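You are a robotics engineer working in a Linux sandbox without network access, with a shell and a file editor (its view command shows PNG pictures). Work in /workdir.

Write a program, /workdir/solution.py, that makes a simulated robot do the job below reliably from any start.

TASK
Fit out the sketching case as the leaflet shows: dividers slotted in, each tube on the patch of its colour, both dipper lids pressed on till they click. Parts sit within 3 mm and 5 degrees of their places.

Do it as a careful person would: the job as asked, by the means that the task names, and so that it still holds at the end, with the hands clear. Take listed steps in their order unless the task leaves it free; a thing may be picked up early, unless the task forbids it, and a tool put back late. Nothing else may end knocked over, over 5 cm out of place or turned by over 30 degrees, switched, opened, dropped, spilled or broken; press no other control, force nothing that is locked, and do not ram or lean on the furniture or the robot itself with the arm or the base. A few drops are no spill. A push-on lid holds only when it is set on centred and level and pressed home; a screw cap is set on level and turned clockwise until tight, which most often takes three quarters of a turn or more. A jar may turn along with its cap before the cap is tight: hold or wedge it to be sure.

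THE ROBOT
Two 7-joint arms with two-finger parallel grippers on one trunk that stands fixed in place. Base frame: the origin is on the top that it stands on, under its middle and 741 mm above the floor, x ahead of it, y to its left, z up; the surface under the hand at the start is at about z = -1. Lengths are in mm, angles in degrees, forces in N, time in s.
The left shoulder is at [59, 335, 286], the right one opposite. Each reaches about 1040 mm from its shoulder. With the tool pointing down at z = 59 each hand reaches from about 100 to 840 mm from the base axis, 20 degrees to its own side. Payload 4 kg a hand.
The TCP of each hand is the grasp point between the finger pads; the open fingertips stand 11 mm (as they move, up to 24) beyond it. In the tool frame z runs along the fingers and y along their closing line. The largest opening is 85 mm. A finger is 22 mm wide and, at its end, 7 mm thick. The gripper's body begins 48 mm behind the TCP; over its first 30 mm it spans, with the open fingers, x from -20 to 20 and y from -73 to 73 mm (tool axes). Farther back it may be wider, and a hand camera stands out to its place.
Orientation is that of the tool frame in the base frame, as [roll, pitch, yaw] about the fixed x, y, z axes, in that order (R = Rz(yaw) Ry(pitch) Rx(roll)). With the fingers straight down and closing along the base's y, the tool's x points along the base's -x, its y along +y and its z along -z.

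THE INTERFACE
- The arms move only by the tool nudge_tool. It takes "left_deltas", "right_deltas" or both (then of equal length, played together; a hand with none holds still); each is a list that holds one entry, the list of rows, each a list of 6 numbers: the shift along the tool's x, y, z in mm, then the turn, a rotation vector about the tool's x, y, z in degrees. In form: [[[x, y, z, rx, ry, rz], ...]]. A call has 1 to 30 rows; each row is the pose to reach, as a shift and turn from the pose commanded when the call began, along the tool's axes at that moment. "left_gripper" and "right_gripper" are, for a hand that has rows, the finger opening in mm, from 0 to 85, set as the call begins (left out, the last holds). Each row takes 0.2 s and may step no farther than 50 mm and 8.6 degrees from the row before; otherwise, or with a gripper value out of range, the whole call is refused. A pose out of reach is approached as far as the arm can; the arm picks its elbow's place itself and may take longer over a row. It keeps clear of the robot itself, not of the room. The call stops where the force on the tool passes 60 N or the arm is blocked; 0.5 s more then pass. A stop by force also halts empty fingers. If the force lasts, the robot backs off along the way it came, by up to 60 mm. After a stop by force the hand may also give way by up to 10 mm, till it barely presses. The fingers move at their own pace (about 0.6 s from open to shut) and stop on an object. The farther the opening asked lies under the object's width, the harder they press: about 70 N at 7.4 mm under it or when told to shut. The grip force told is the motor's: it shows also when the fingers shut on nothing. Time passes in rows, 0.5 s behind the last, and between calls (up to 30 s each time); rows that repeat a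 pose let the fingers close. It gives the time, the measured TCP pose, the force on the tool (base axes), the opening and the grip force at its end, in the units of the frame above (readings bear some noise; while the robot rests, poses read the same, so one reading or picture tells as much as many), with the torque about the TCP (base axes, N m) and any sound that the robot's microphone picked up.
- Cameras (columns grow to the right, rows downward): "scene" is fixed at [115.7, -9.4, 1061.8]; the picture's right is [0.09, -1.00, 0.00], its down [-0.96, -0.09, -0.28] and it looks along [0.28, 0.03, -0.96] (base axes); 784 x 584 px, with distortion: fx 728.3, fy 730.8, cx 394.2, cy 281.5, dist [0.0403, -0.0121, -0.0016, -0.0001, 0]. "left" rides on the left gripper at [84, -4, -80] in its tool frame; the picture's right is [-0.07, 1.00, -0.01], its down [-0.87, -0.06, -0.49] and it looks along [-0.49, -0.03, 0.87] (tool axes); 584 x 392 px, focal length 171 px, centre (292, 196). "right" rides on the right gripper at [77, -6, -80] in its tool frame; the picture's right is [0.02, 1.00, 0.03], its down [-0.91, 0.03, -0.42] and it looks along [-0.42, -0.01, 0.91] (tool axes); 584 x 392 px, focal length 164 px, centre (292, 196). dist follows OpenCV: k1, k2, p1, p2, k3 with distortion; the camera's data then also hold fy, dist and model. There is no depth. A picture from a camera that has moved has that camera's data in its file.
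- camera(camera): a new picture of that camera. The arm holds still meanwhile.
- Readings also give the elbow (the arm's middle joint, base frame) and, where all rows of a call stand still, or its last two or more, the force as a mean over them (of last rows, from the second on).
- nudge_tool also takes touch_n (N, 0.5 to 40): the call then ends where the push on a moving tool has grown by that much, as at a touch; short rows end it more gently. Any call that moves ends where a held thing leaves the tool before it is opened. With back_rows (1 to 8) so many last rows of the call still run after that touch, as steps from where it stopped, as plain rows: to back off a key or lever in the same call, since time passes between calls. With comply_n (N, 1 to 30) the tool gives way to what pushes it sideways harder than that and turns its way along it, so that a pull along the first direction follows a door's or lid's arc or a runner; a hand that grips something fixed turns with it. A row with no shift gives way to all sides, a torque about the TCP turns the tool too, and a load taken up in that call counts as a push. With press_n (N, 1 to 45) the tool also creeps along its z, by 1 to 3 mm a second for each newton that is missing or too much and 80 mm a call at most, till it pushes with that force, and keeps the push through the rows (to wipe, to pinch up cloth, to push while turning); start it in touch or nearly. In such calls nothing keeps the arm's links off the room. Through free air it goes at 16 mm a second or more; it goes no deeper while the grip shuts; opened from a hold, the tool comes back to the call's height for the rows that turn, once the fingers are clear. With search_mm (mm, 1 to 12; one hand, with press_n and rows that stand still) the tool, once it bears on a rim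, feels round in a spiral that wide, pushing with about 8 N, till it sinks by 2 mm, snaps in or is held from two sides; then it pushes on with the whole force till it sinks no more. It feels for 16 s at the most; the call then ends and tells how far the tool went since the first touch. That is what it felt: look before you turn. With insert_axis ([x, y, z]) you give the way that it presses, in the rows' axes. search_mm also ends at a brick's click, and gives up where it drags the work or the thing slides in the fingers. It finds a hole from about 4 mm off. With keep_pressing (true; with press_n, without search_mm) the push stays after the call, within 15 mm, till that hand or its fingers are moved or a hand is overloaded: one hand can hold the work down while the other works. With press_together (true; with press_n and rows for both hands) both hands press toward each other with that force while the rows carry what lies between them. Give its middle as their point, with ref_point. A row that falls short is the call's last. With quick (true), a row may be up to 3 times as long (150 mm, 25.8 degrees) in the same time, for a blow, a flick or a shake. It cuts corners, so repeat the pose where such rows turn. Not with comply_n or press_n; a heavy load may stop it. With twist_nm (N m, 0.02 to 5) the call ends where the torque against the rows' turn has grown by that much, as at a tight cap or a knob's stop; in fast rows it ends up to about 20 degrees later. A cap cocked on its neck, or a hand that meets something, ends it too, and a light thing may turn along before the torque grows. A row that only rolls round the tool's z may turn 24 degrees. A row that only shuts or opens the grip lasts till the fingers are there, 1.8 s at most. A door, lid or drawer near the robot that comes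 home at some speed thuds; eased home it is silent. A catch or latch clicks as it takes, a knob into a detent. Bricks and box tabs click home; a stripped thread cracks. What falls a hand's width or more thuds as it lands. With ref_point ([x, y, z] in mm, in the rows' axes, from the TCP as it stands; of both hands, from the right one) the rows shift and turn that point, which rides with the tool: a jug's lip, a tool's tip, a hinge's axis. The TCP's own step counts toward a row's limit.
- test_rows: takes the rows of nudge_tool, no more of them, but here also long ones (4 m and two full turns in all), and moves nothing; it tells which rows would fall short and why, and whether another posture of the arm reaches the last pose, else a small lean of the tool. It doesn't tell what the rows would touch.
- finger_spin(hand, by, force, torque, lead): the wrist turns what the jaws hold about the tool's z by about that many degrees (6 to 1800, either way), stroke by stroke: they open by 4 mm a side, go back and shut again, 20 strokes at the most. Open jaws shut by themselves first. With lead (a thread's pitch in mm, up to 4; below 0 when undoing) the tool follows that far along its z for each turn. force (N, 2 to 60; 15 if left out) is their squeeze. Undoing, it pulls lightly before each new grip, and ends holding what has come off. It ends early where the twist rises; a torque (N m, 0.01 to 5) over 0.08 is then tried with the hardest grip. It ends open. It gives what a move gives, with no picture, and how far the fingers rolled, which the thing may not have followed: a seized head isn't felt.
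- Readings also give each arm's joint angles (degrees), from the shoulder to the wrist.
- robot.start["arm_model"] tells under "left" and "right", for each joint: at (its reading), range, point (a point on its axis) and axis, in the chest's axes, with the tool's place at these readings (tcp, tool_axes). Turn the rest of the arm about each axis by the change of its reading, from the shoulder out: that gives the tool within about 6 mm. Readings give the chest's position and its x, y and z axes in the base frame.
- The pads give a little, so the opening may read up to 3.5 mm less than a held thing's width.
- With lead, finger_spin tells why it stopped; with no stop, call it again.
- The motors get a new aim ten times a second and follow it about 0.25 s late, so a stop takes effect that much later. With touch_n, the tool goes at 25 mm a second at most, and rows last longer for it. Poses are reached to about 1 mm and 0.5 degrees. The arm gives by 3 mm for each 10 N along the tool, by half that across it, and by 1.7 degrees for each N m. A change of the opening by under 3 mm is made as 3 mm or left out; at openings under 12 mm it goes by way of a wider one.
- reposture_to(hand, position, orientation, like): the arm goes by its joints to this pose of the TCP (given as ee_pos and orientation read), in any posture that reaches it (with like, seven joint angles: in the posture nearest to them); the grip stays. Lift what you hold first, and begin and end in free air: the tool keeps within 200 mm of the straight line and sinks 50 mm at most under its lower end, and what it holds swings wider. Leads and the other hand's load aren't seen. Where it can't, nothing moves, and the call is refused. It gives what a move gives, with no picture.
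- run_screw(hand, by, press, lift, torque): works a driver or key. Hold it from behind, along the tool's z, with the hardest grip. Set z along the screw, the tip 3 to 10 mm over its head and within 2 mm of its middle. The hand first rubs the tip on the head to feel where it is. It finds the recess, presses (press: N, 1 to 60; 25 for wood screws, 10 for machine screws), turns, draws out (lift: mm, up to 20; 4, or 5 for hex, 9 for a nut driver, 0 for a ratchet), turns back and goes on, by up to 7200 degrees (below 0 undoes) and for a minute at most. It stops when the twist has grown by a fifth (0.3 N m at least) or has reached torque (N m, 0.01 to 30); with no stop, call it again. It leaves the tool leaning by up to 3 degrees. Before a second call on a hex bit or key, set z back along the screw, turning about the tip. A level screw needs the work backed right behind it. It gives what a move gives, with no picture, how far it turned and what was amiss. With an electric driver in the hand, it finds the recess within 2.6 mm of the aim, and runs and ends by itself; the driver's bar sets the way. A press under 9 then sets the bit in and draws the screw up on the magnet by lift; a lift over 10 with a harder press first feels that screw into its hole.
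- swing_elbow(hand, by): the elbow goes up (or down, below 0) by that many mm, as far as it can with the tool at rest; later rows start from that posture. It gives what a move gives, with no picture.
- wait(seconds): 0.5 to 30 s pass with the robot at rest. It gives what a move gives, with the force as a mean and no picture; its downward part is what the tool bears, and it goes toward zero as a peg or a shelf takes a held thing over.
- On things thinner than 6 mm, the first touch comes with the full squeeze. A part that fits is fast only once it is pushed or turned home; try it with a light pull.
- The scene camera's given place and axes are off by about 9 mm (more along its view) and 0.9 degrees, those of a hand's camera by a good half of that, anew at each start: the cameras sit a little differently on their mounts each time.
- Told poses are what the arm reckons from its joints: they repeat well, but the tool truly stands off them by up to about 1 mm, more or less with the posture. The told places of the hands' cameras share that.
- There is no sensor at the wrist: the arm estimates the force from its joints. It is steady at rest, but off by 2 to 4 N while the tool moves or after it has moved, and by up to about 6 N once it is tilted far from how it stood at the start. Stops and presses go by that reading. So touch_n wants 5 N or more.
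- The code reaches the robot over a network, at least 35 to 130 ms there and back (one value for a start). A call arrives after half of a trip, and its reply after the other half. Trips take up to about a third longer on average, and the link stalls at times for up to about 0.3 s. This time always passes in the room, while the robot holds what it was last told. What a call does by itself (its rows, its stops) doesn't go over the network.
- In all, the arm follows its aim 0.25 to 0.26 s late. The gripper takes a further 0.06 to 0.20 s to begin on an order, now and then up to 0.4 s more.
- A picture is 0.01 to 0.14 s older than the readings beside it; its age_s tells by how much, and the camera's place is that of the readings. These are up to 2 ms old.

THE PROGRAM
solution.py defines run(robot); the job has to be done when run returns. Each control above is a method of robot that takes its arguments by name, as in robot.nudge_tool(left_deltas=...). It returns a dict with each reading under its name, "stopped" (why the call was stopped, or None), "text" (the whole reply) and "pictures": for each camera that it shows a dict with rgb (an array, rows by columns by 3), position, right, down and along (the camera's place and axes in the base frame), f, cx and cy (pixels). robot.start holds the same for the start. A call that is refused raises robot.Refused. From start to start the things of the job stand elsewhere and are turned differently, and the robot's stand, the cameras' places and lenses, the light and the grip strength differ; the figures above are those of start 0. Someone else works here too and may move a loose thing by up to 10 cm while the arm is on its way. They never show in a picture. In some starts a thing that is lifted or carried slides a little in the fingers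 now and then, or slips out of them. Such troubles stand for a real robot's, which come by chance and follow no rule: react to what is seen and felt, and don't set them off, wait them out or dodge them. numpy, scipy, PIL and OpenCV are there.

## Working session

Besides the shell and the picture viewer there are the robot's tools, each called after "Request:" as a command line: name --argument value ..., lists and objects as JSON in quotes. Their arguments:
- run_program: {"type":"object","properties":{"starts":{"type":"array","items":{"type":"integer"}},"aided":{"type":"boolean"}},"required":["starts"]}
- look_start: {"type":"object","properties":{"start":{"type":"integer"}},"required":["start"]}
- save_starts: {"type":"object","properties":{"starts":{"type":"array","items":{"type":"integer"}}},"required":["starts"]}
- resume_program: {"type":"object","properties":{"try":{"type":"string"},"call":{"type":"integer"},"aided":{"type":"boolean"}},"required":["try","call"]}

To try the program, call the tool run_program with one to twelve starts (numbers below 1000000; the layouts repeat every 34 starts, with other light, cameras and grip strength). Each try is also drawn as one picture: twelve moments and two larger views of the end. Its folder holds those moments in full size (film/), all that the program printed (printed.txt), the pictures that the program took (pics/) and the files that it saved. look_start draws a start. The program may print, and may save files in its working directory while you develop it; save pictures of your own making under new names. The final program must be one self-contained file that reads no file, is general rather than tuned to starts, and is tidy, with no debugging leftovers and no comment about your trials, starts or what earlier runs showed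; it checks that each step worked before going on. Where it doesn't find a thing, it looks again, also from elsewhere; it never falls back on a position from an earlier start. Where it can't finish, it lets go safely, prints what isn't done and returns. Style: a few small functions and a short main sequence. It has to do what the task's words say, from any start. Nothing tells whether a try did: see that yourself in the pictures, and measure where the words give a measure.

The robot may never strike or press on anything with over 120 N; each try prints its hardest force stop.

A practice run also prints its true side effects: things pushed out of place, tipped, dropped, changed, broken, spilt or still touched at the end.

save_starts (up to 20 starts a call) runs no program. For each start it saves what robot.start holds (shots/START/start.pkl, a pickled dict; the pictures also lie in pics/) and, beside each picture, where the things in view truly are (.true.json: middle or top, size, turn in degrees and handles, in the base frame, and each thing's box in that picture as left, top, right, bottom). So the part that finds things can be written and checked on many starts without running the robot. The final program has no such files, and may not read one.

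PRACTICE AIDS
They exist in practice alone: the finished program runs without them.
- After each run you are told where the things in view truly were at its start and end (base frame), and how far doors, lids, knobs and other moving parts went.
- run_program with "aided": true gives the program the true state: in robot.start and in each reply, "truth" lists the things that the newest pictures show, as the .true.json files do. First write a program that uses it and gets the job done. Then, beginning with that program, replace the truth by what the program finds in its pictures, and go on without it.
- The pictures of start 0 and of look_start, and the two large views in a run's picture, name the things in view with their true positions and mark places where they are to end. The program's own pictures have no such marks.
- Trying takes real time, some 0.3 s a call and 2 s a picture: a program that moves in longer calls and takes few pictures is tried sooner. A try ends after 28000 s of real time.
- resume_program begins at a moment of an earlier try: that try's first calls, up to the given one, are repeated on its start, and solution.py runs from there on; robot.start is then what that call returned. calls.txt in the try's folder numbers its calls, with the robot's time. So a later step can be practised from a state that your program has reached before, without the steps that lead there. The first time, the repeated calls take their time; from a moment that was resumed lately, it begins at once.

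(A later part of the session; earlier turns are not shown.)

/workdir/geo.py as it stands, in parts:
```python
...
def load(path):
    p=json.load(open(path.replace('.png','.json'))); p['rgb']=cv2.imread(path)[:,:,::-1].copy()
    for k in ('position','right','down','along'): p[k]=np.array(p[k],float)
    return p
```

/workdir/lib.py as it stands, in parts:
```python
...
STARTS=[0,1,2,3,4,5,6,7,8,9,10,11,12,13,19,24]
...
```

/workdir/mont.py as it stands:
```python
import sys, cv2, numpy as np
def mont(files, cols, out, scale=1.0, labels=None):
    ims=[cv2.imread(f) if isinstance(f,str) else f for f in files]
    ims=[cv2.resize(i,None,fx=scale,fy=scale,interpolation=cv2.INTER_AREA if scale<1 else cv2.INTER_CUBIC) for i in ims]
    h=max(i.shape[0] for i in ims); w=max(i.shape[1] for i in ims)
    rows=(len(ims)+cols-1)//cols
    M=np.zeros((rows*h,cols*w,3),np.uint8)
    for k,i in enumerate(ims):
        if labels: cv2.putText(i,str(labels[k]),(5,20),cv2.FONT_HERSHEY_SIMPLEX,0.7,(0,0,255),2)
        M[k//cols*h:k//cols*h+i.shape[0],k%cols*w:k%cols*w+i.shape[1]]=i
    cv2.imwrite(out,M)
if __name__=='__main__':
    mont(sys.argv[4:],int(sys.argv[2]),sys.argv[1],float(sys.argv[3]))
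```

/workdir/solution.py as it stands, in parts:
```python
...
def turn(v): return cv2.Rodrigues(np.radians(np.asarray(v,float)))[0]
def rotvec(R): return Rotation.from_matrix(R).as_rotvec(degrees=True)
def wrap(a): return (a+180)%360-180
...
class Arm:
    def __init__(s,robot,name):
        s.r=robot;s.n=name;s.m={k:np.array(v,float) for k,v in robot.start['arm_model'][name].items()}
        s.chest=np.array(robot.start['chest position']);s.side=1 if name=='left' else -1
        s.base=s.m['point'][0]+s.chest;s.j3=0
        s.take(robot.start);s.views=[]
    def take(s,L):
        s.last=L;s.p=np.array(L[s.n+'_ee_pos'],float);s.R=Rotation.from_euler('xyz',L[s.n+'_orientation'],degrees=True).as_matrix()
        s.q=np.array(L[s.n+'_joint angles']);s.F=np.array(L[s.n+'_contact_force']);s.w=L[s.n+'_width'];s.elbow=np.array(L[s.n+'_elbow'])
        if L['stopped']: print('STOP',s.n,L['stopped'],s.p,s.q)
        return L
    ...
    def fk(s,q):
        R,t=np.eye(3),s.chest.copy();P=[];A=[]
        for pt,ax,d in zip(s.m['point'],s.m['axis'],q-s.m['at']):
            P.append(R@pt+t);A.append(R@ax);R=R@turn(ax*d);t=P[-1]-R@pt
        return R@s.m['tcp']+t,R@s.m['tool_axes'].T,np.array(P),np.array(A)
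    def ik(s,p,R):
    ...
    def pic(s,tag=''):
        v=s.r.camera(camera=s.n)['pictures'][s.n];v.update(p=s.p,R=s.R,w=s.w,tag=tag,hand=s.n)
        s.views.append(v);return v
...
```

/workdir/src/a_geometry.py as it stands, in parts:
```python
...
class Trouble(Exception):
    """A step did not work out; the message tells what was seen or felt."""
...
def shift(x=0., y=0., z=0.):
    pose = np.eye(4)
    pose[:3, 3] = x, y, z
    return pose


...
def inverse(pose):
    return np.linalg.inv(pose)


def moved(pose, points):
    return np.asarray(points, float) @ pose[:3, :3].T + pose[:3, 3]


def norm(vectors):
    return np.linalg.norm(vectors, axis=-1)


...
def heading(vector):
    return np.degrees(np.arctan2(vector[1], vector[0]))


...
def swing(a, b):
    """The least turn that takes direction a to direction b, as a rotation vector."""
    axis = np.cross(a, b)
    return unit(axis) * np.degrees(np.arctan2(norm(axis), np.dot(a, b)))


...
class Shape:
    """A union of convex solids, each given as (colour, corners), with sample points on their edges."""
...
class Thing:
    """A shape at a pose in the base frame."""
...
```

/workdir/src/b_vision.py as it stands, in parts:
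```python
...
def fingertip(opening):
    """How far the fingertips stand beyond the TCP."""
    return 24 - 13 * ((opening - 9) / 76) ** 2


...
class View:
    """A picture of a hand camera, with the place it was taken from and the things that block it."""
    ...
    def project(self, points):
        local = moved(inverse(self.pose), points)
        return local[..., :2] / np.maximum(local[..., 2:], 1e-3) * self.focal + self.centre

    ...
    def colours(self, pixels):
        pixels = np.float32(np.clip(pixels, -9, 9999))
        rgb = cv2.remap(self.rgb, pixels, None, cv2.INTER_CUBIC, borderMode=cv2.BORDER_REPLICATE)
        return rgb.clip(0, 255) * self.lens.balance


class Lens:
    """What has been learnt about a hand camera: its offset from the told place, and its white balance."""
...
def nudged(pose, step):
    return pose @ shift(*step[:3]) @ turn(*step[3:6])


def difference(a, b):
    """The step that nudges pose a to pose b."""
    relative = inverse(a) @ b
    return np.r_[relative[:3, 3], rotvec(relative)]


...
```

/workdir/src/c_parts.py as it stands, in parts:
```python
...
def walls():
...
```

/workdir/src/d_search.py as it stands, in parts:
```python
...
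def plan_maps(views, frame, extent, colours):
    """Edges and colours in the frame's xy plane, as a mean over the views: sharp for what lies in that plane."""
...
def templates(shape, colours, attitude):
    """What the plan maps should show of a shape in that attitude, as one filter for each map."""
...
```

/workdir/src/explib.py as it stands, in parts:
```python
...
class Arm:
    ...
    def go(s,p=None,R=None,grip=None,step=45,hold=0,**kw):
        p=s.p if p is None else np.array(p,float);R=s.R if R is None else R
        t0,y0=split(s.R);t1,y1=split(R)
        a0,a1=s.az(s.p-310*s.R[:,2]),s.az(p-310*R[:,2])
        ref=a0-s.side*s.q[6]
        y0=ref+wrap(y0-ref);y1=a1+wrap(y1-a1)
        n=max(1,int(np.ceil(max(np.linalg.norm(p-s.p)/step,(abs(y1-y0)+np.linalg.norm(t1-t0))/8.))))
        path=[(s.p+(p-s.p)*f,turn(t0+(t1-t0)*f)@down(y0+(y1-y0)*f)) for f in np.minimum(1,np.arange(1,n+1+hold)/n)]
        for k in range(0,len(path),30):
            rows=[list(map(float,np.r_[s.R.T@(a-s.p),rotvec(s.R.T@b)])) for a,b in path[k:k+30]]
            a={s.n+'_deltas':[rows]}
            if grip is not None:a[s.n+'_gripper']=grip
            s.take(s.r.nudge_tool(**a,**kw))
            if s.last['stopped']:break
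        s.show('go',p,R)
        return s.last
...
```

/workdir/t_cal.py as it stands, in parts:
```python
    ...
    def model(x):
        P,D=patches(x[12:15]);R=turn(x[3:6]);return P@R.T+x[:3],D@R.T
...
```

```bash
cd /workdir && cat > src/e_arm.py <<'E'
# ---------------------------------------------------------------- the arms

WRIST = np.array([[0, 0, -310, 52], [0, 0, -255, 46], [0, 0, -205, 46], [0, 0, -160, 46], [0, 0, -110, 40],
                  [45, 0, -185, 45], [92, -4, -92, 26]], float)  # balls round the wrist and camera: x, y, z, radius
POST = np.array([[0, 0, 10, 55], [0, 0, 70, 60], [-20, 0, 200, 40], [-40, 0, 320, 40]], float)


def pointing_down(azimuth, lean=0.):
    """The tool's attitude with its camera on the side of that azimuth, leaning toward the camera."""
    return turn(z=azimuth) @ turn(y=-lean) @ turn(x=180)


def finger_points(opening):
    """Points on the outside of the fingers and their links, in the tool's frame."""
    half, tip = opening / 2, fingertip(opening)
    rows = [(11, half + out, tip - back) for out in (0, 7) for back in (0, 12, 24, 36)]
    rows += [(7, half + 13, tip - back) for back in (12, 20, 30)]
    rows += [(15, half + 32, tip - 42), (15, 61 + .28 * half, -68)]
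    return np.array([(k * x, side * y, z) for x, y, z in rows for k in (-1, 0, 1) for side in (-1, 1)])


def gap(balls, others):
    return (norm(balls[:, None, :3] - others[:, :3]) - balls[:, None, 3] - others[:, 3]).min()


class Arm:
    """One arm: its readings, its model, and moves that keep clear of the room and of the other arm."""

    def __init__(self, robot, name):
        self.robot, self.name, self.side, self.lens = robot, name, 1 if name == 'left' else -1, Lens()
        self.model = {key: np.array(value, float) for key, value in robot.start['arm_model'][name].items()}
        self.chest = np.array(robot.start['chest position'])
        self.shoulder = self.chest + self.model['point'][0]
        self.column = np.array([[*self.shoulder[:2], z, 50] for z in range(0, 300, 35)])
        self.room, self.clutter, self.partner, self.load = None, None, None, np.zeros((0, 3))
        self.read(robot.start)

    def read(self, reply):
        def own(key):
            return np.array(reply[f'{self.name}_{key}'], float)
        self.pose = shift(*own('ee_pos'))
        self.pose[:3, :3] = Rotation.from_euler('xyz', own('orientation'), degrees=True).as_matrix()
        self.joints, self.force, self.torque = own('joint angles'), own('contact_force'), own('ft_torque')
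        self.opening, self.squeeze = float(own('width')), float(own('finger_force'))
        self.stopped, self.text = reply['stopped'], reply['text']
        trace(self, reply)  #D

    def view_from(self, picture):
        return View(picture, self.pose, self.opening, self.lens)

    def picture(self):
        view = self.view_from(self.robot.camera(camera=self.name)['pictures'][self.name])
        record(self, view)  #D
        return view

    def chain(self, joints):
        """The tool's pose, and a point on each joint's axis with its direction."""
        pose, points, axes = shift(*self.chest), [], []
        for point, axis, angle in zip(self.model['point'], self.model['axis'], joints - self.model['at']):
            points.append(moved(pose, point))
            axes.append(pose[:3, :3] @ axis)
            pose = pose @ shift(*point) @ turn(*axis * angle) @ shift(*-point)
        tool = shift(*self.model['tcp'])
        tool[:3, :3] = self.model['tool_axes'].T
        return pose @ tool, np.array(points), np.array(axes)

    def solve(self, pose, joints):
        """Joint angles near the given ones that reach the pose well inside their ranges, or None."""
        mobility = np.array([1, 1, .2, 1, .7, 1, 1])
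        for _ in range(20):
            tool, points, axes = self.chain(joints)
            error = np.r_[pose[:3, 3] - tool[:3, 3], 300 * np.radians(rotvec(pose @ inverse(tool)))]
            if norm(error) < .5:
                joints = wrap(joints)
                low, high = self.model['range'].T
                return joints if (joints > low + [4, 4, 4, 16, 4, 4, 4]).all() and (joints < high - 4).all() else None
            jacobian = np.r_[np.cross(axes, tool[:3, 3] - points).T, 300 * axes.T] * mobility
            step = jacobian.T @ np.linalg.solve(jacobian @ jacobian.T + 50 * np.eye(6), error)
            joints = joints + np.degrees(mobility * step) * min(1, .5 / abs(step).max())
        return None

    def balls(self, joints):
        """Balls that cover the arm's links, and balls that cover the hand and what it holds."""
        tool, points, _ = self.chain(joints)
        links = np.c_[np.r_[np.linspace(points[1], points[3], 8)[2:], np.linspace(points[3], points[5], 6)],
                      np.linspace(62, 48, 12)]
        fine = np.r_[finger_points(self.opening), self.load]
        return links, np.c_[moved(tool, np.r_[WRIST[:, :3], fine]), np.r_[WRIST[:, 3], np.zeros(len(fine))]]

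    def clearances(self, joints):
        """The free space round the links and round the hand."""
        robot = np.vstack([*self.partner.balls(self.partner.joints), self.partner.column, POST])
        links, hand = self.balls(joints)
        return [min((self.room.distance(balls[:, :3]) - balls[:, 3]).min(), gap(balls, others) - 12)
                for balls, others in ((links, robot), (hand, np.r_[robot, self.column]))]

    def posture(self, pose, margin=15):
        """Joint angles that reach the pose with that much free space, or None."""
        azimuth = heading(moved(pose, WRIST[0, :3]) - self.shoulder)
        upright = turn(*swing(pose[:3, 2], -UP)) @ pose
        roll = self.side * wrap(azimuth - heading(upright[:, 0]))
        best, most = None, 5
        for twist in (0, 15, -20, 35, -40, 55):
            joints = self.solve(pose, np.array([-self.side * azimuth - .8 * twist, 35, twist, 100, 0, 45, roll]))
            if joints is not None:
                links, hand = self.clearances(joints)
                if hand < margin:
                    return None
                if links > most:
                    best, most = joints, links
                if most > 45:
                    break
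        return best

    def way_is_free(self, *stops):
        def free_space(joints):
            hand = self.balls(joints)[1]
            return np.r_[self.clearances(joints), (self.clutter.distance(hand[:, :3]) - hand[:, 3]).min()]
        needed = np.minimum(np.minimum(free_space(stops[0]), free_space(stops[-1])) - 2, [25, 15, 5])
        return all((free_space(joints) > needed).all() for a, b in zip(stops, stops[1:])
                   for joints in np.linspace(a, b, int(abs(b - a).max() / 6) + 3))

    def routes(self, goal):
        """Ways to a posture: the direct one first, then by places above the middle of the work."""
        yield [goal]
        for place in ((0, 60, 150), (-60, -120, 150), (-60, 0, 260), (-60, 120, 380), (0, -150, 380)):
            over = moved(self.room.pose, place)
            hub = self.posture(shift(*over) @ pointing_down(heading(over - self.shoulder)))
            if hub is not None:
                first, last = np.r_[hub[:6], self.joints[6]], np.r_[hub[:6], goal[6]]
                yield [(first + last) / 2, goal]
                yield [first, last, goal]

    def travel(self, pose, joints=None):
        """Go through free air to a pose."""
        joints = self.posture(pose) if joints is None else joints
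        if joints is None:
            raise Trouble('the place is out of reach')
        if abs(joints - self.joints).max() < 12 and self.way_is_free(self.joints, joints):
            return self.move(pose)
        for route in self.routes(joints):
            if self.way_is_free(self.joints, *route):
                try:
                    for stop in route:
                        self.reposture(pose if stop is joints else self.chain(stop)[0], stop)
                    return None
                except self.robot.Refused as refusal:
                    log('refused', refusal)  #D
                    continue
        raise Trouble('the arm has no free way')

    def reposture(self, pose, joints):
        angles = Rotation.from_matrix(pose[:3, :3]).as_euler('xyz', degrees=True)
        self.read(self.robot.reposture_to(hand=self.name, position=pose[:3, 3].tolist(),
                                          orientation=angles.tolist(), like=joints.tolist()))
        if self.stopped:
            raise Trouble(self.stopped)

    def play(self, rows, **options):
        self.read(self.robot.nudge_tool(**{self.name + '_deltas': [np.array(rows).tolist()]}, **options))

    def feel(self, *poses, speed=200., **options):
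        """Go straight through the poses, as far as the tool gets."""
        rows = []
        for start, goal in zip((self.pose, *poses), poses):
            step = difference(start, goal)
            count = min(int(max(norm(step[:3]) / (.2 * speed), norm(step[3:]) / 8)) + 1, 29 // len(poses))
            rows += [difference(self.pose, nudged(start, step * (k + 1) / count)) for k in range(count)]
        self.play(rows + rows[-1:], **options)

    def move(self, *poses, **options):
        """Go straight through the poses, to the end."""
        self.feel(*poses, **options)
        if self.stopped or norm(difference(self.pose, poses[-1])[:3]) > 15:
            raise Trouble(self.stopped or 'the arm fell short')

    def grip(self, opening):
        self.play(np.zeros((1, 6)), **{self.name + '_gripper': float(np.clip(opening, 0, 85))})

    def look(self, target, distance, azimuth, lean=0., spread=(0, 30, -30, 60, -60, 100, -100, 140, -140)):
        """A picture of a point from about that side, as a list that is empty if no such pose is in reach."""
        for extra in spread:
            pose = shift(*target) @ pointing_down(azimuth + extra, lean) @ shift(.17 * distance - 80, 0, 80 - distance)
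            joints = self.posture(pose, 20)
            if joints is not None:
                self.travel(pose, joints)
                return [self.picture()]
        return []


E
cat > src/f_bench.py <<'E'
# ---------------------------------------------------------------- the bench

ROOM = Shape([  # what the arms keep out of, round the middle of the board: wall, leaflet, cabinet
    (None, box([-2000, 2000], [428, 900], [-900, 2000])),
    (None, np.r_[box([195, 440], [-265, 265], [TABLE]), box([328, 410], [-265, 265], [262])])),
    (None, box([120, 900], [-1200, -475], [-900, 170]))])
CLUTTER = Shape([(None, box([-900, 900], [-900, 900], [-100, 42]))])


def spot_case(view):
    """A score and a rough pose for the case, from its coloured patches in one picture."""
    patches, frame = Shape(PATCHES[:4]), shift(450, 0, 12)
    points, maps = plan_maps([view], frame, (400, 400), PAINTS[:4])
    found = []
    for yaw in (*range(-15, 16, 3), *range(165, 196, 3)):
        filters = templates(patches, PAINTS[:4], turn(z=yaw))
        score = sum(cv2.filter2D(m, -1, f, borderType=cv2.BORDER_CONSTANT) for m, f in zip(maps[2:], filters[2:]))
        found.append((score.max(), shift(*points[np.unravel_index(score.argmax(), score.shape)]) @ turn(z=yaw)))
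    return max(found, key=lambda entry: entry[0])


class Bench:
    """The arms, the case and the parts, as far as they are known."""

    def __init__(self, robot):
        self.arms = left, right = Arm(robot, 'left'), Arm(robot, 'right')
        left.partner, right.partner = right, left
        score, pose = max((spot_case(arm.view_from(robot.start['pictures'][arm.name])) for arm in self.arms),
                          key=lambda entry: entry[0])
        log('spot', score, pose[:3, 3], heading(pose[:, 0]))  #D
        self.scale, self.case = 1., Thing(None, pose)
        self.set_board(pose)
        self.rack_arm, self.open_arm = (left, right) if pose[0, 0] > 0 else (right, left)
        self.outward = heading(pose[:, 0] * np.sign(pose[0, 0]))

    def set_board(self, pose):
        self.board = shift(*pose[:3, 3]) @ turn(z=heading(pose[:, 0]))
        for arm in self.arms:
            arm.room, arm.clutter = Thing(ROOM, self.board), Thing(CLUTTER, self.board)

    def park(self, arm):
        """Take an arm up and aside, out of the other one's way."""
        along = moved(inverse(self.board), arm.shoulder)[0] + 350 * np.sign(self.board[0, 0])
        place = moved(self.board, [along, 310 if arm is self.rack_arm else -400, 320])
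        if norm(place - arm.pose[:3, 3]) > 10:
            arm.travel(shift(*place) @ pointing_down(self.outward))

    def calibrate(self, arm):
        """Look at the empty case from all sides, to learn its place and size and how the camera sits."""
        target = moved(self.case.pose, [35, 15, 0])
        azimuth, views = heading(target - arm.shoulder), []
        for distance, side, lean in ((260, 130, 10), (170, 90, 25), (170, 20, -10), (200, -60, 25), (170, -100, 0),
                                     (190, -150, 20)):
            views += arm.look(target, distance, azimuth - arm.side * side, lean)
        case, scale = calibrate(PATCHES[:4], self.scale, self.case.pose, views, (20, 14, 10, 6, 4),
                                [30, 30, 15, .01, .01, 5, 4, 4, 6, .5, .5, .5, .002])
        case, scale = calibrate(PATCHES[:4], scale, case.pose, views, (4, 3, 2),
                                [30, 30, 15, .1, .1, 5, 8, 8, 12, 1, 1, 1, .1])
        white = moved(case.pose, scale * box(np.linspace(15, 85, 8), [-95, -100, -105], [0]))
        seen = np.median([view.colours(view.project(white)[None])[0] for view in views], (0, 1))
        arm.lens.balance = np.float32([185, 180, 170] / seen)
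        self.case, self.scale = calibrate(PATCHES + walls(), scale, case.pose, views, (3, 2, 2, 1.5, 1.5),
                                          [30, 30, 15, .1, .1, 5, 8, 8, 12, 1, 1, 1, .1])
        log('cal', arm.name, len(views), self.case.position, rotvec(self.case.pose), '%.4f' % self.scale, difference(np.eye(4), arm.lens.mount), seen)  #D


E
cat > src/b_zdebug.py <<'E'
import pickle, time, re  #D
np.set_printoptions(suppress=True, precision=2, linewidth=250)  #D
LOG, SEEN, STATE = [], [], {}  #D
def log(*a):  #D
    if not LOG: LOG.append(open('log.txt', 'w'))  #D
    print(*[re.sub(r' +', ' ', str(np.round(x, 2) if isinstance(x, (float, np.floating)) else x)) for x in a], file=LOG[0], flush=True)  #D
def trace(arm, reply):  #D
    STATE['reply'] = reply  #D
    if reply['t'] > 0: STATE['calls'] = STATE.get('calls', 0) + 1  #D
    known = ('left', 'right', 'chest', 'text', 'pictures', 'stopped', 'truth')  #D
    extra = {k: v for k, v in reply.items() if k != 't' and not k.startswith(known)}  #D
    at = arm.pose if arm.room is None else inverse(arm.room.pose) @ arm.pose  #D
    log('   .', STATE.get('calls'), arm.name[0], 't', reply['t'], at[:3, 3], 'az', heading(at[:, 0]), swing(-UP, at[:3, 2])[:2], 'F', arm.force, 'M', arm.torque, 'w', arm.opening, arm.squeeze, 'J', arm.joints.round().astype(int), arm.stopped or '', extra or '')  #D
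def record(arm, view):  #D
    STATE['calls'] = view.number = STATE.get('calls', 0) + 1  #D
    SEEN.append(dict(n=view.number, hand=arm.name, tool=arm.pose, w=arm.opening))  #D
    log('   . %d picture' % view.number)  #D
E
cat > build.py <<'E'
import glob,sys
final='final' in sys.argv
src=''.join(open(f).read() for f in sorted(glob.glob('/workdir/src/[a-z]_*.py')))
for a in sys.argv[1:]:
    if a.endswith('.py'): src+='\n\n'+open(a).read()
if final: src=''.join(l for l in src.splitlines(True) if not l.rstrip().endswith('#D'))
open('/workdir/solution.py','w').write(src.rstrip()+'\n');compile(src,'solution.py','exec');print(len(src.splitlines()),'lines')
E
mkdir -p exp && cat > exp/probe.py <<'E'
def run(robot):
    b=Bench(robot);A=b.rack_arm;B=b.open_arm
    b.park(B);b.calibrate(A);b.set_board(b.case.pose);Y=b.board;s=b.scale
    def at(x,y,z,az): return Y@shift(x,y,z)@pointing_down(az)
    def here(A): return (inverse(Y)@A.pose)[:3,3]
    def probe(A,tag,pose):
        f0=A.force;A.feel(pose,speed=8,touch_n=6);print(tag,here(A),Y[:3,:3].T@(A.force-f0),bool(A.stopped))
    for w in (0,40):
        A.grip(w);A.travel(at(0,0,100,0));A.move(at(0,0,30,0));probe(A,'tip %d'%w,at(0,0,10,0))
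        if w==0: log(A.text)
        A.feel(shift(z=-3)@A.pose);print('  deeper',here(A),A.force)
        A.move(at(0,0,110,0))
    A.grip(16)
    A.travel(at(30,330,110,0));A.move(at(30,350,110,0));probe(A,'wall side',at(30,395,110,0));A.move(at(30,300,130,0))
    P=at(30,380,130,0)@turn(x=20);A.move(P);probe(A,'wall tip20',shift(*Y[:3,1]*45)@P);A.move(at(30,300,130,0))
    b.park(A);b.calibrate(B);b.set_board(b.case.pose);Y=b.board
    B.grip(26);B.travel(at(0,0,100,0));B.move(at(0,0,30,0));probe(B,'tip 26',at(0,0,10,0));B.move(at(0,0,110,0))
    B.travel(at(-20,-460,110,0))
    for d in (3,6,9,12,16,20,26):
        z=TABLE*s+22-d
        B.move(at(-20,-462,z,0));probe(B,'rib %d'%d,at(-20,-432,z,0));B.move(at(-20,-462,z,0))
    B.move(at(-20,-462,150,0));print('scale',s)
E
python3 build.py exp/probe.py
```

```text
Traceback (most recent call last):
  File "/workdir/build.py", line 7, in <module>
    open('/workdir/solution.py','w').write(src.rstrip()+'\n');compile(src,'solution.py','exec');print(len(src.splitlines()),'lines')
                                                              ~~~~~~~^^^^^^^^^^^^^^^^^^^^^^^^^^
  File "solution.py", line 671
    (None, np.r_[box([195, 440], [-265, 265], [TABLE]), box([328, 410], [-265, 265], [262])])),
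                                                                                             ^
SyntaxError: closing parenthesis ')' does not match opening parenthesis '[' on line 669
```

Request:
run_program --starts '[4,24]' --aided true

```text
start 4: the program crashed; ended at 0 s after 0 calls; force stops 0; side effects: none; picture: runs/011_start4/film.png
truly, at the start (base frame, mm): long divider middle [534.0, 226.0, 25.0], turned 4.0 degrees; long divider middle [531.0, 261.0, 25.0], turned -176.0 degrees; short divider middle [528.0, 301.0, 25.0], turned -176.0 degrees; short divider middle [525.0, 339.0, 25.0], turned -176.0 degrees; short divider middle [522.0, 378.0, 25.0], turned -176.0 degrees; short divider middle [520.0, 417.0, 25.0], turned 4.0 degrees; yellow gouache tube middle [667.0, -252.0, 18.0], turned -26.0 degrees; red gouache tube middle [519.0, -274.0, 18.0], turned 135.0 degrees; blue gouache tube middle [312.0, -18.0, 7.0], turned 2.0 degrees; green gouache tube middle [600.0, -267.0, 18.0], turned -49.0 degrees; white gouache tube middle [454.0, -287.0, 18.0], turned 143.0 degrees; water dipper middle [511.0, -188.0, 22.0], turned -112.0 degrees; travel brush middle [377.0, 335.0, 20.0], turned 94.0 degrees; water dipper middle [669.0, -103.0, 22.0], turned -156.0 degrees; travel brush middle [329.0, 325.0, 20.0], turned 94.0 degrees; round sponge middle [572.0, -138.0, 19.0]
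truly, at the end (base frame, mm): long divider middle [534.0, 226.0, 25.0], turned 4.0 degrees; long divider middle [531.0, 261.0, 25.0], turned -176.0 degrees; short divider middle [528.0, 301.0, 25.0], turned -176.0 degrees; short divider middle [525.0, 339.0, 25.0], turned -176.0 degrees; short divider middle [522.0, 378.0, 25.0], turned -176.0 degrees; short divider middle [520.0, 417.0, 25.0], turned 4.0 degrees; yellow gouache tube middle [667.0, -252.0, 18.0], turned -26.0 degrees; red gouache tube middle [519.0, -274.0, 18.0], turned 135.0 degrees; blue gouache tube middle [312.0, -18.0, 7.0], turned 2.0 degrees; green gouache tube middle [600.0, -267.0, 18.0], turned -49.0 degrees; white gouache tube middle [454.0, -287.0, 18.0], turned 143.0 degrees; water dipper middle [511.0, -188.0, 22.0], turned -112.0 degrees; travel brush middle [377.0, 335.0, 20.0], turned 94.0 degrees; water dipper middle [669.0, -103.0, 22.0], turned -156.0 degrees; travel brush middle [329.0, 325.0, 20.0], turned 94.0 degrees; round sponge middle [572.0, -138.0, 19.0]
Traceback (most recent call last):
  File "solution.py", line 671
    (None, np.r_[box([195, 440], [-265, 265], [TABLE]), box([328, 410], [-265, 265], [262])])),
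                                                                                             ^
SyntaxError: closing parenthesis ')' does not match opening parenthesis '[' on line 669

start 24: the program crashed; ended at 0 s after 0 calls; force stops 0; side effects: none; picture: runs/011_start24/film.png
truly, at the start (base frame, mm): long divider middle [475.0, 181.0, 26.0], turned 179.0 degrees; long divider middle [475.0, 219.0, 26.0], turned 179.0 degrees; short divider middle [476.0, 261.0, 26.0], turned 179.0 degrees; short divider middle [474.0, 308.0, 26.0], turned 5.0 degrees; short divider middle [477.0, 342.0, 26.0], turned 179.0 degrees; short divider middle [478.0, 383.0, 26.0], turned -1.0 degrees; yellow gouache tube middle [243.0, -361.0, 19.0], turned 173.0 degrees; red gouache tube middle [406.0, -327.0, 19.0], turned -166.0 degrees; blue gouache tube middle [346.0, -341.0, 19.0], turned -175.0 degrees; green gouache tube middle [497.0, -343.0, 19.0], turned -1.0 degrees; white gouache tube middle [570.0, -344.0, 19.0], turned 148.0 degrees; water dipper middle [220.0, -248.0, 18.0], turned -158.0 degrees; travel brush middle [320.0, 311.0, 21.0], turned -91.0 degrees; water dipper middle [596.0, -117.0, 23.0], turned 69.0 degrees; travel brush middle [268.0, 312.0, 21.0], turned -91.0 degrees; round sponge middle [221.0, 23.0, 15.0]
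truly, at the end (base frame, mm): long divider middle [475.0, 181.0, 26.0], turned 179.0 degrees; long divider middle [475.0, 219.0, 26.0], turned 179.0 degrees; short divider middle [476.0, 261.0, 26.0], turned 179.0 degrees; short divider middle [474.0, 308.0, 26.0], turned 5.0 degrees; short divider middle [477.0, 342.0, 26.0], turned 179.0 degrees; short divider middle [478.0, 383.0, 26.0], turned -1.0 degrees; yellow gouache tube middle [243.0, -361.0, 19.0], turned 173.0 degrees; red gouache tube middle [406.0, -327.0, 19.0], turned -166.0 degrees; blue gouache tube middle [346.0, -341.0, 19.0], turned -175.0 degrees; green gouache tube middle [497.0, -343.0, 19.0], turned -1.0 degrees; white gouache tube middle [570.0, -344.0, 19.0], turned 148.0 degrees; water dipper middle [220.0, -248.0, 18.0], turned -158.0 degrees; travel brush middle [320.0, 311.0, 21.0], turned -91.0 degrees; water dipper middle [596.0, -117.0, 23.0], turned 69.0 degrees; travel brush middle [268.0, 312.0, 21.0], turned -91.0 degrees; round sponge middle [221.0, 23.0, 15.0]
Traceback (most recent call last):
  File "solution.py", line 671
    (None, np.r_[box([195, 440], [-265, 265], [TABLE]), box([328, 410], [-265, 265], [262])])),
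                                                                                             ^
SyntaxError: closing parenthesis ')' does not match opening parenthesis '[' on line 669
```

```bash
cd /workdir && sed -i 's/\[262\])\])),/[262])]),/' src/f_bench.py && python3 build.py exp/probe.py && cat >> lib.py <<'E'
def log(*a): pass
class Fake:
    class Refused(Exception): pass
    def __init__(s,n): s.start=pickle.load(open(f'/workdir/shots/{n}/start.pkl','rb'));s.start.setdefault('stopped',None);s.start.setdefault('text','')
def fake_moves(hist):
    def rep(self,pose,joints): hist.append((self.name[0],int(abs(joints-self.joints).max())));self.pose,self.joints=pose,joints
    def mv(self,*poses,**k): self.pose=poses[-1];q=self.solve(self.pose,self.joints);self.joints=q if q is not None else self.joints
    Arm.reposture=rep;Arm.move=mv;Arm.picture=lambda self: self.joints
E
cat > t11.py <<'E'
from lib import *
hist=[];fake_moves(hist);cal=pickle.load(open('cal2.pkl','rb'))
for s in list(range(34))+[42,53]:
    t=time.time();hist.clear();b=Bench(Fake(s));out=[]
    e=difference(cal[s%34,'left'][0],b.case.pose)[[0,1,5]].round() if s%34 in STARTS else ''
    try:
        for A in (b.rack_arm,b.open_arm):
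            b.park(A.partner);target=moved(b.case.pose,[35,15,0]);az=heading(target-A.shoulder);n=0
            for distance, side, lean in ((260, 130, 10), (170, 90, 25), (170, 20, -10), (200, -60, 25), (170, -100, 0),(190, -150, 20)):
                n+=len(A.look(target,distance,az-A.side*side,lean,(0,)))
            out.append(n)
    except Trouble as x: out.append(x)
    print(s,e,out,len(hist),sum(h[1] for h in hist),'%.1f'%(time.time()-t))
E
python3 t11.py
```

```text
756 lines
0 [ -2. -10.  -1.] [6, 6] 16 1166 2.1
1 [-1. -0. -1.] [6, 5] 15 1090 2.0
2 [ 4.  7. -1.] [6, 6] 16 1403 2.1
3 [ 6.  9. -0.] [6, 5] 15 1357 2.1
4 [ 2.  1. -1.] [5, 4] 13 1171 2.2
5 [ 2. -1.  0.] [6, 5] 16 1342 2.4
6 [-9.  1. -0.] [6, 6] 16 1137 2.2
7 [3. 6. 1.] [6, 5] 15 1092 2.2
8 [-3.  2.  0.] [5, 5] 15 1020 2.4
9 [  0. -10.   1.] [6, 5] 15 1078 2.2
10 [ 7. -0. -1.] [6, 5] 15 1399 2.1
11 [ 4. -8.  1.] [6, 5] 15 1139 2.1
12 [-1.  7.  0.] [6, 5] 15 1371 2.1
13 [ 0. -1.  0.] [6, 5] 15 1341 2.1
14  [6, 6] 16 1155 2.1
15  [6, 5] 15 1114 2.0
16  [5, 6] 15 1268 2.1
17  [6, 6] 16 1148 2.1
18  [6, 6] 17 1411 2.1
19 [ 0. -0. -1.] [5, 5] 14 975 2.2
20  [6, 6] 16 1137 2.1
21  [6, 5] 15 1339 2.1
22  [6, 5] 16 1341 2.2
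23  [6, 5] 15 1345 2.2
24 [3. 5. 1.] [6, 6] 16 1147 2.3
25  [6, 5] 15 1073 2.1
26  [5, 4] 13 1163 2.1
27  [5, 6] 15 1047 2.1
28  [5, 5] 14 988 2.1
29  [5, 5] 14 990 2.2
30  [6, 5] 15 1091 2.2
31  [5, 6] 15 1289 2.2
32  [6, 6] 17 1201 2.2
33  [6, 5] 15 1365 2.1
42 [-1. -2.  0.] [5, 5] 15 1030 2.2
53 [-3.  1. -1.] [5, 5] 14 966 2.2
```

Request:
run_program --starts '[4,24]' --aided true

```text
start 4: the program ran to its end; ended at 166 s after 76 calls; force stops 0; side effects: none; picture: runs/012_start4/film.png
truly, at the start (base frame, mm): long divider middle [534.0, 226.0, 25.0], turned 4.0 degrees; long divider middle [531.0, 261.0, 25.0], turned -176.0 degrees; short divider middle [528.0, 301.0, 25.0], turned -176.0 degrees; short divider middle [525.0, 339.0, 25.0], turned -176.0 degrees; short divider middle [522.0, 378.0, 25.0], turned -176.0 degrees; short divider middle [520.0, 417.0, 25.0], turned 4.0 degrees; yellow gouache tube middle [667.0, -252.0, 18.0], turned -26.0 degrees; red gouache tube middle [519.0, -274.0, 18.0], turned 135.0 degrees; blue gouache tube middle [312.0, -18.0, 7.0], turned 2.0 degrees; green gouache tube middle [600.0, -267.0, 18.0], turned -49.0 degrees; white gouache tube middle [454.0, -287.0, 18.0], turned 143.0 degrees; water dipper middle [511.0, -188.0, 22.0], turned -112.0 degrees; travel brush middle [377.0, 335.0, 20.0], turned 94.0 degrees; water dipper middle [669.0, -103.0, 22.0], turned -156.0 degrees; travel brush middle [329.0, 325.0, 20.0], turned 94.0 degrees; round sponge middle [572.0, -138.0, 19.0]
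truly, at the end (base frame, mm): long divider middle [534.0, 226.0, 25.0], turned 4.0 degrees; long divider middle [531.0, 261.0, 25.0], turned -176.0 degrees; short divider middle [528.0, 301.0, 25.0], turned -176.0 degrees; short divider middle [525.0, 339.0, 25.0], turned -176.0 degrees; short divider middle [522.0, 378.0, 25.0], turned -176.0 degrees; short divider middle [520.0, 417.0, 25.0], turned 4.0 degrees; yellow gouache tube middle [667.0, -252.0, 18.0], turned -26.0 degrees; red gouache tube middle [519.0, -274.0, 18.0], turned 135.0 degrees; blue gouache tube middle [312.0, -18.0, 7.0], turned 2.0 degrees; green gouache tube middle [600.0, -267.0, 18.0], turned -49.0 degrees; white gouache tube middle [454.0, -287.0, 18.0], turned 143.0 degrees; water dipper middle [511.0, -188.0, 22.0], turned -112.0 degrees; travel brush middle [377.0, 335.0, 20.0], turned 94.0 degrees; water dipper middle [669.0, -103.0, 22.0], turned -156.0 degrees; travel brush middle [329.0, 325.0, 20.0], turned 94.0 degrees; round sponge middle [572.0, -138.0, 19.0]
tip 0 [ 0.44 -0.51 24.78] [-1.04  0.78  1.6 ] True
  deeper [ 0.44 -0.51 24.78] [-3.7  1.7  4.5]
tip 40 [ 0.6   0.28 23.38] [-0.6   1.35 -0.4 ] True
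  deeper [ 0.57 -0.12 23.18] [-1.7  1.3  1.4]
wall side [ 29.88 369.42 110.28] [-0.89 -2.44  0.5 ] True
wall tip20 [ 29.72 395.21 129.38] [-0.85 -0.64 -0.8 ] True
tip 26 [-0.01  0.39 24.02] [0.83 0.34 1.7 ] True
rib 3 [ -19.87 -432.88    1.32] [ 0.72 -4.06 -2.  ] False
rib 6 [ -19.73 -445.32   -0.48] [ 2.41 -1.37 -2.  ] True
rib 9 [ -20.09 -444.69   -3.58] [-0.27 -2.39 -1.3 ] True
rib 12 [ -19.45 -447.04   -7.08] [-0.51 -2.97 -2.1 ] True
rib 16 [ -19.45 -447.04  -10.88] [ 0.3  -2.83 -0.1 ] True
rib 20 [ -19.96 -447.11  -14.68] [-0.59 -1.26 -1.3 ] True
rib 26 [ -20.76 -447.15  -21.28] [ 0.26 -2.02 -2.  ] True
scale 0.9829631307973072

start 24: the program ran to its end; ended at 165 s after 76 calls; force stops 0; side effects: none; picture: runs/012_start24/film.png
truly, at the start (base frame, mm): long divider middle [475.0, 181.0, 26.0], turned 179.0 degrees; long divider middle [475.0, 219.0, 26.0], turned 179.0 degrees; short divider middle [476.0, 261.0, 26.0], turned 179.0 degrees; short divider middle [474.0, 308.0, 26.0], turned 5.0 degrees; short divider middle [477.0, 342.0, 26.0], turned 179.0 degrees; short divider middle [478.0, 383.0, 26.0], turned -1.0 degrees; yellow gouache tube middle [243.0, -361.0, 19.0], turned 173.0 degrees; red gouache tube middle [406.0, -327.0, 19.0], turned -166.0 degrees; blue gouache tube middle [346.0, -341.0, 19.0], turned -175.0 degrees; green gouache tube middle [497.0, -343.0, 19.0], turned -1.0 degrees; white gouache tube middle [570.0, -344.0, 19.0], turned 148.0 degrees; water dipper middle [220.0, -248.0, 18.0], turned -158.0 degrees; travel brush middle [320.0, 311.0, 21.0], turned -91.0 degrees; water dipper middle [596.0, -117.0, 23.0], turned 69.0 degrees; travel brush middle [268.0, 312.0, 21.0], turned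 -91.0 degrees; round sponge middle [221.0, 23.0, 15.0]
truly, at the end (base frame, mm): long divider middle [475.0, 181.0, 26.0], turned 179.0 degrees; long divider middle [475.0, 219.0, 26.0], turned 179.0 degrees; short divider middle [476.0, 261.0, 26.0], turned 179.0 degrees; short divider middle [474.0, 308.0, 26.0], turned 5.0 degrees; short divider middle [477.0, 342.0, 26.0], turned 179.0 degrees; short divider middle [478.0, 383.0, 26.0], turned -1.0 degrees; yellow gouache tube middle [243.0, -361.0, 19.0], turned 173.0 degrees; red gouache tube middle [406.0, -327.0, 19.0], turned -166.0 degrees; blue gouache tube middle [346.0, -341.0, 19.0], turned -175.0 degrees; green gouache tube middle [497.0, -343.0, 19.0], turned -1.0 degrees; white gouache tube middle [570.0, -344.0, 19.0], turned 148.0 degrees; water dipper middle [220.0, -248.0, 18.0], turned -158.0 degrees; water dipper middle [596.0, -117.0, 23.0], turned 69.0 degrees; round sponge middle [221.0, 23.0, 15.0]; low-tack tape roll middle [458.0, -195.0, 18.0], turned -16.0 degrees; travel soap middle [367.0, -194.0, 19.0], turned -25.0 degrees
tip 0 [-0.04 -0.84 23.83] [ 1.21 -0.68  0.9 ] True
  deeper [ 0.06 -0.83 23.73] [-1.4 -1.3  5.3]
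tip 40 [ 0.55 -0.03 22.43] [0.29 0.8  0.9 ] True
  deeper [ 0.75 -0.12 22.43] [-1.3  2.5  6.1]
wall side [ 30.32 368.53 110.13] [ 1.11 -0.98 -2.  ] True
wall tip20 [ 30.04 395.23 129.33] [ 1.93 -1.97  1.2 ] True
tip 26 [ 0.8  -0.   23.39] [-0.5  -0.21  1.3 ] True
rib 3 [ -20.18 -433.02    0.89] [ 0.85 -3.99 -1.7 ] False
rib 6 [ -19.87 -433.71   -1.81] [-2.16 -2.73  1.  ] False
rib 9 [ -19.72 -437.71   -4.61] [-1.95 -3.73  0.9 ] True
rib 12 [ -19.31 -445.81   -8.21] [ 1.35 -3.58 -1.  ] True
rib 16 [ -19.81 -445.51  -12.21] [ 0.73 -2.49 -2.4 ] True
rib 20 [ -19.81 -445.81  -15.71] [ 0.15 -3.5   0.1 ] True
rib 26 [ -20.61 -445.82  -22.31] [ 0.94 -2.79 -2.2 ] True
scale 1.0407553731834545
```

```bash
cd /workdir; sed -n 1,62p runs/012_start24/log.txt | grep -v picture | cut -c1-330; grep -h cal runs/012_start*/log.txt
```

```text
 . None l t 0.0 [386.9 248.2 302. ] az -180.0 [0. 0.] F [0. 0. 0.] M [0. 0. 0.] w 85.2 0.0 J [ -3 6 -18 102 2 73 164]  {'arm_model': {'left': {'at': [-2.57, 5.8, -18.08, 101.76, 1.87, 72.75, 164.03], 'range': [[-175.0, 175.0], [-126.0, 126.0], [-175.0, 175.0], [2.0, 145.0], [-175.0, 175.0], [-117.0, 117.0], [-175.0, 175.0]], 'po
 . None r t 0.0 [451.9 -81.9 313.2] az -179.9 [-0. -0.] F [0. 0. 0.] M [0. 0. 0.] w 85.2 0.1 J [ 19 23 -21 78 8 80 141]  {'arm_model': {'left': {'at': [-2.57, 5.8, -18.08, 101.76, 1.87, 72.75, 164.03], 'range': [[-175.0, 175.0], [-126.0, 126.0], [-175.0, 175.0], [2.0, 145.0], [-175.0, 175.0], [-117.0, 117.0], [-175.0, 175.0]], '
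spot 0.62 [444.5 6.5 12. ] 0.0
 . 1 r t 9.2 [ -34.8 -400.1 320. ] az 0.2 [-0.1 0.2] F [0.9 0.9 1. ] M [-0.09 0.13 -0.09] w 85.2 0.1 J [-7 6 4 95 0 79 11]  
 . 2 l t 11.8 [ 99.4 30.5 170.9] az -166.3 [-2.25 9.64] F [-2.1 0.5 0.4] M [-0.23 -0.16 -0.2 ] w 85.2 0.0 J [ 28 46 1 60 -7 81 140]  
 . 4 l t 13.6 [84.8 83.6 59.4] az -126.2 [-20.4 14.8] F [ 0.1 -2.1 1.7] M [ 0.17 -0.14 -0.43] w 85.2 0.1 J [ 12 50 -2 80 -24 62 126]  
 . 6 l t 17.2 [ -0.3 60. 149.8] az -106.2 [-0.15 -0.16] F [-1.2 -2.7 -0.7] M [ 0.26 -0.23 -0.04] w 85.2 0.0 J [36 30 3 96 -2 55 73]  
 . 7 l t 20.7 [15.3 44.3 97.4] az -56.6 [8.13 5.48] F [0.1 0.3 1.7] M [-0.2 -0.06 -0.1 ] w 85.2 0.1 J [37 42 0 84 4 64 18]  
 . 9 l t 28.0 [-49.6 -22.4 89.1] az 23.8 [ 10.05 -22.78] F [-1.2 0. 0.8] M [-0.18 -0.22 -0.16] w 85.2 0.1 J [ 64 37 4 104 34 43 -110]  
 . 11 l t 30.6 [ 12.1 -31. 90.3] az 63.8 [-0.05 0.13] F [-1.9 -1. -1.9] M [ 0.06 -0.39 -0.25] w 85.2 0.1 J [ 42 42 1 85 -1 53 -105]  
 . 13 l t 34.2 [ 68.2 -61.2 87.3] az 113.5 [18.39 8.11] F [-2.2 -0.3 -1.9] M [ 0. -0.37 -0.35] w 85.2 0.1 J [ 45 66 4 36 4 96 -157]  
cal left 6 [441.25 1.73 12.07] [ 0.05 0.06 -0.81] 1.0408 [-4.45 1.44 -0.32 0.17 0.26 -0.33] [243.97 240. 215.47]
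 . 15 l t 36.5 [ 72.24 -55.21 87.23] az 114.31 [18.23 8.46] F [-2.4 -0.4 -1.7] M [ 0. -0.41 -0.36] w 0.0 49.1 J [ 45 66 4 36 4 96 -157]  
 . 16 l t 43.2 [ 0.14 0.37 100.03] az 0.21 [0.1 0.1] F [-1. 1. 0.] M [-0.36 -0.22 -0.02] w 0.0 49.9 J [ 41 38 0 91 0 52 -40]  
 . 17 l t 44.3 [-0.44 -0.84 29.43] az -0.29 [-0. 0.] F [-1.4 -1.3 0.3] M [ 0. -0.18 -0.15] w 0.0 49.8 J [ 41 44 0 94 0 42 -40]  
 . 18 l t 46.5 [-0.04 -0.84 23.83] az -0.29 [-0. 0.] F [-0.2 -2. 1.2] M [ 0.11 -0.05 -0.09] w 0.0 50.1 J [ 41 45 0 94 0 41 -40] stopped in row 8 (left hand): the force on the tool changed by as much as was asked; the commanded pose now lies on the row's line, as far along as the tool got 
t: 46.5
left_ee_pos: [441.2, 0.9, 35.9]
left_orientation: [180.0, 0.0, -1.1]
left_contact_force: [-0.2, -2.0, 1.2]
left_ft_torque: [0.11, -0.05, -0.09]
left_width: 0.0
left_finger_force: 50.1
left_joint angles: [40.6, 45.1, 0.0, 94.1, 0.1, 40.9, -39.6]
left_elbow: [289.0, 140.0, 582.9]
right_ee_pos: [409.8, -393.4, 331.9]
right_orientation: [179.9, 0.2, 0.2]
right_contact_force: [1.1, 0.8, 0.9]
right_ft_torque: [-0.09, 0.16, -0.09]
right_width: 85.2
right_finger_force: 0.0
right_joint angles: [-7.3, 6.5, 3.5, 95.0, -0.3, 78.7, 11.1]
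right_elbow: [106.8, -341.1, 704.0]
left joints allow a turn about the tool's z of: [260.0, -180.0]
chest position: [-0.0, 0.1, 285.8]
chest axes: [[1.0, 0.0, 0.0], [0.0, 1.0, 0.0], [0.0, 0.0, 1.0]]
stopped in row 8 (left hand): the force on the tool changed by as much as was asked; the commanded pose now lies on the row's line, as far along as the tool got
 . 19 l t 47.5 [ 0.06 -0.83 23.73] az -0.29 [-0. 0.] F [-1.4 -1.3 5.3] M [ 0.16 -0.08 -0.07] w 0.0 59.9 J [ 41 45 0 94 0 41 -40]  
 . 20 l t 48.9 [ -0.67 1.16 107.23] az 0.21 [ 0. -0.1] F [-1.1 0.1 0. ] M [-0.15 -0.28 -0.05] w 0.0 49.1 J [ 41 37 0 91 0 52 -40]  
 . 21 l t 50.2 [ -0.57 1.26 107.33] az 0.21 [ 0. -0.1] F [-1. 0.1 0.1] M [-0.15 -0.27 -0.06] w 40.0 0.1 J [ 41 37 0 91 0 52 -40]  
 . 22 l t 51.2 [-0.35 -0.44 99.13] az 0.21 [-0. -0.] F [-0.6 0.4 1.1] M [-0.3 -0.01 -0.24] w 40.0 0.1 J [ 41 38 0 91 0 51 -40]  
 . 23 l t 52.4 [ 0.65 -0.23 30.43] az -0.29 [ 0.1 -0. ] F [-0.5 0.6 -0.2] M [-0.42 -0.21 -0.14] w 40.0 0.0 J [ 41 44 0 94 0 42 -39]  
 . 24 l t 54.8 [ 0.55 -0.03 22.43] az -0.29 [ 0. -0.] F [-0.2 1.4 0.7] M [-0.41 0.02 -0.02] w 40.0 0.3 J [ 41 45 0 94 0 41 -39] stopped in row 9 (left hand): the force on the tool changed by as much as was asked; the commanded pose now lies on the row's line, as far along as the tool got 
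 . 25 l t 55.8 [ 0.75 -0.12 22.43] az -0.29 [ 0. -0.] F [-1.3 2.5 6.1] M [-0.38 0.07 -0.02] w 40.0 0.7 J [ 41 45 0 94 0 41 -39]  
 . 26 l t 57.2 [ 0.04 0.67 107.33] az 0.21 [-0.1 -0.1] F [-0.4 -1.8 0.9] M [ 0.13 0.06 -0.22] w 40.0 0.0 J [ 41 37 0 91 0 52 -40]  
 . 27 l t 58.4 [ -0.06 0.66 107.03] az 0.21 [ 0. -0.1] F [-0.3 -1.5 0.6] M [ 0.09 0.08 -0.22] w 15.9 0.0 J [ 41 37 0 91 0 52 -40]  
 . 28 l t 61.6 [ 29.96 330.52 110.23] az 0.21 [-0.2 -0.1] F [-0.1 -0.8 -1.4] M [-0.09 0.02 -0.29] w 15.9 0.1 J [ 8 28 12 108 -8 44 9]  
 . 29 l t 62.6 [ 30.28 350.03 109.43] az -0.09 [0.1 0.1] F [-1.1 -1.1 0.4] M [ 0.1 -0.32 -0.28] w 15.9 0.0 J [ 6 28 12 108 -8 45 12]  
 . 30 l t 66.2 [ 30.32 368.53 110.13] az -0.29 [0.4 0.1] F [ 0. -2.1 -1.6] M [ 0. -0.11 -0.21] w 15.9 0.1 J [ 4 28 12 108 -8 45 14] stopped in row 15 (left hand): the force on the tool changed by as much as was asked; the commanded pose now lies on the row's line, as far along as the tool got 
 . 31 l t 67.4 [ 29.8 299.52 130.23] az 0.21 [-0.3 -0. ] F [-0.6 -1.7 0.4] M [ 0.1 -0.2 -0.11] w 15.9 0.1 J [ 12 26 12 107 -7 48 4]  
 . 32 l t 68.7 [ 30.66 379.74 130.43] az -0.19 [20.1 -0.26] F [-1.9 -0.9 -1.3] M [ 0.04 -0.37 -0.34] w 15.9 0.1 J [ 24 29 24 108 12 46 -11]  
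 . 33 l t 72.0 [ 30.04 395.23 129.33] az -0.19 [20.6 -0.07] F [ 0. -2.9 -0.1] M [ 0.18 -0.05 -0.1 ] w 15.9 0.1 J [ 23 29 24 108 13 45 -10] stopped in row 13 (left hand): the force on the tool changed by as much as was asked; the commanded pose now lies on the row's line, as far along as the tool got 
 . 34 l t 73.3 [ 30.7 299.53 131.43] az 0.01 [-0.6 -0.2] F [-0.5 -0.9 -0.6] M [ 0.11 -0.09 -0.17] w 15.9 0.0 J [ 11 26 11 107 -7 48 4]  
 . 35 l t 75.6 [-35.86 310.19 320.43] az 0.91 [-0.1 -0.2] F [-0.9 -0.8 -1.7] M [-0.14 -0.09 -0.21] w 15.9 0.1 J [30 5 31 97 -3 78 1]  
 . 36 r t 82.9 [100.7 4.1 171.53] az 170.31 [1.7 9.96] F [ 0. -0.1 1.2] M [ 0.06 -0.04 -0.06] w 85.2 0.0 J [ 30 50 -2 54 -5 84 138]  
cal left 6 [441.25 1.73 12.07] [ 0.05 0.06 -0.81] 1.0408 [-4.45 1.44 -0.32 0.17 0.26 -0.33] [243.97 240. 215.47]
cal right 6 [440.7 1.81 12.51] [-0.03 0.06 -0.76] 1.0417 [-1.81 -3.62 3.41 -0.23 0.09 -0.07] [227.18 213.91 206.27]
cal left 6 [519.22 53.68 11.92] [-0.13 -0.16 4.32] 0.9830 [-2.66 -1.75 3.22 0.14 -0.01 -0.35] [145.38 136.56 128.96]
cal right 6 [518.24 53.91 11.68] [ 0. -0.07 4. ] 0.9835 [ 1.33 -3.37 1.23 0.08 -0.31 0.03] [166.3 151.9 152.4]
```

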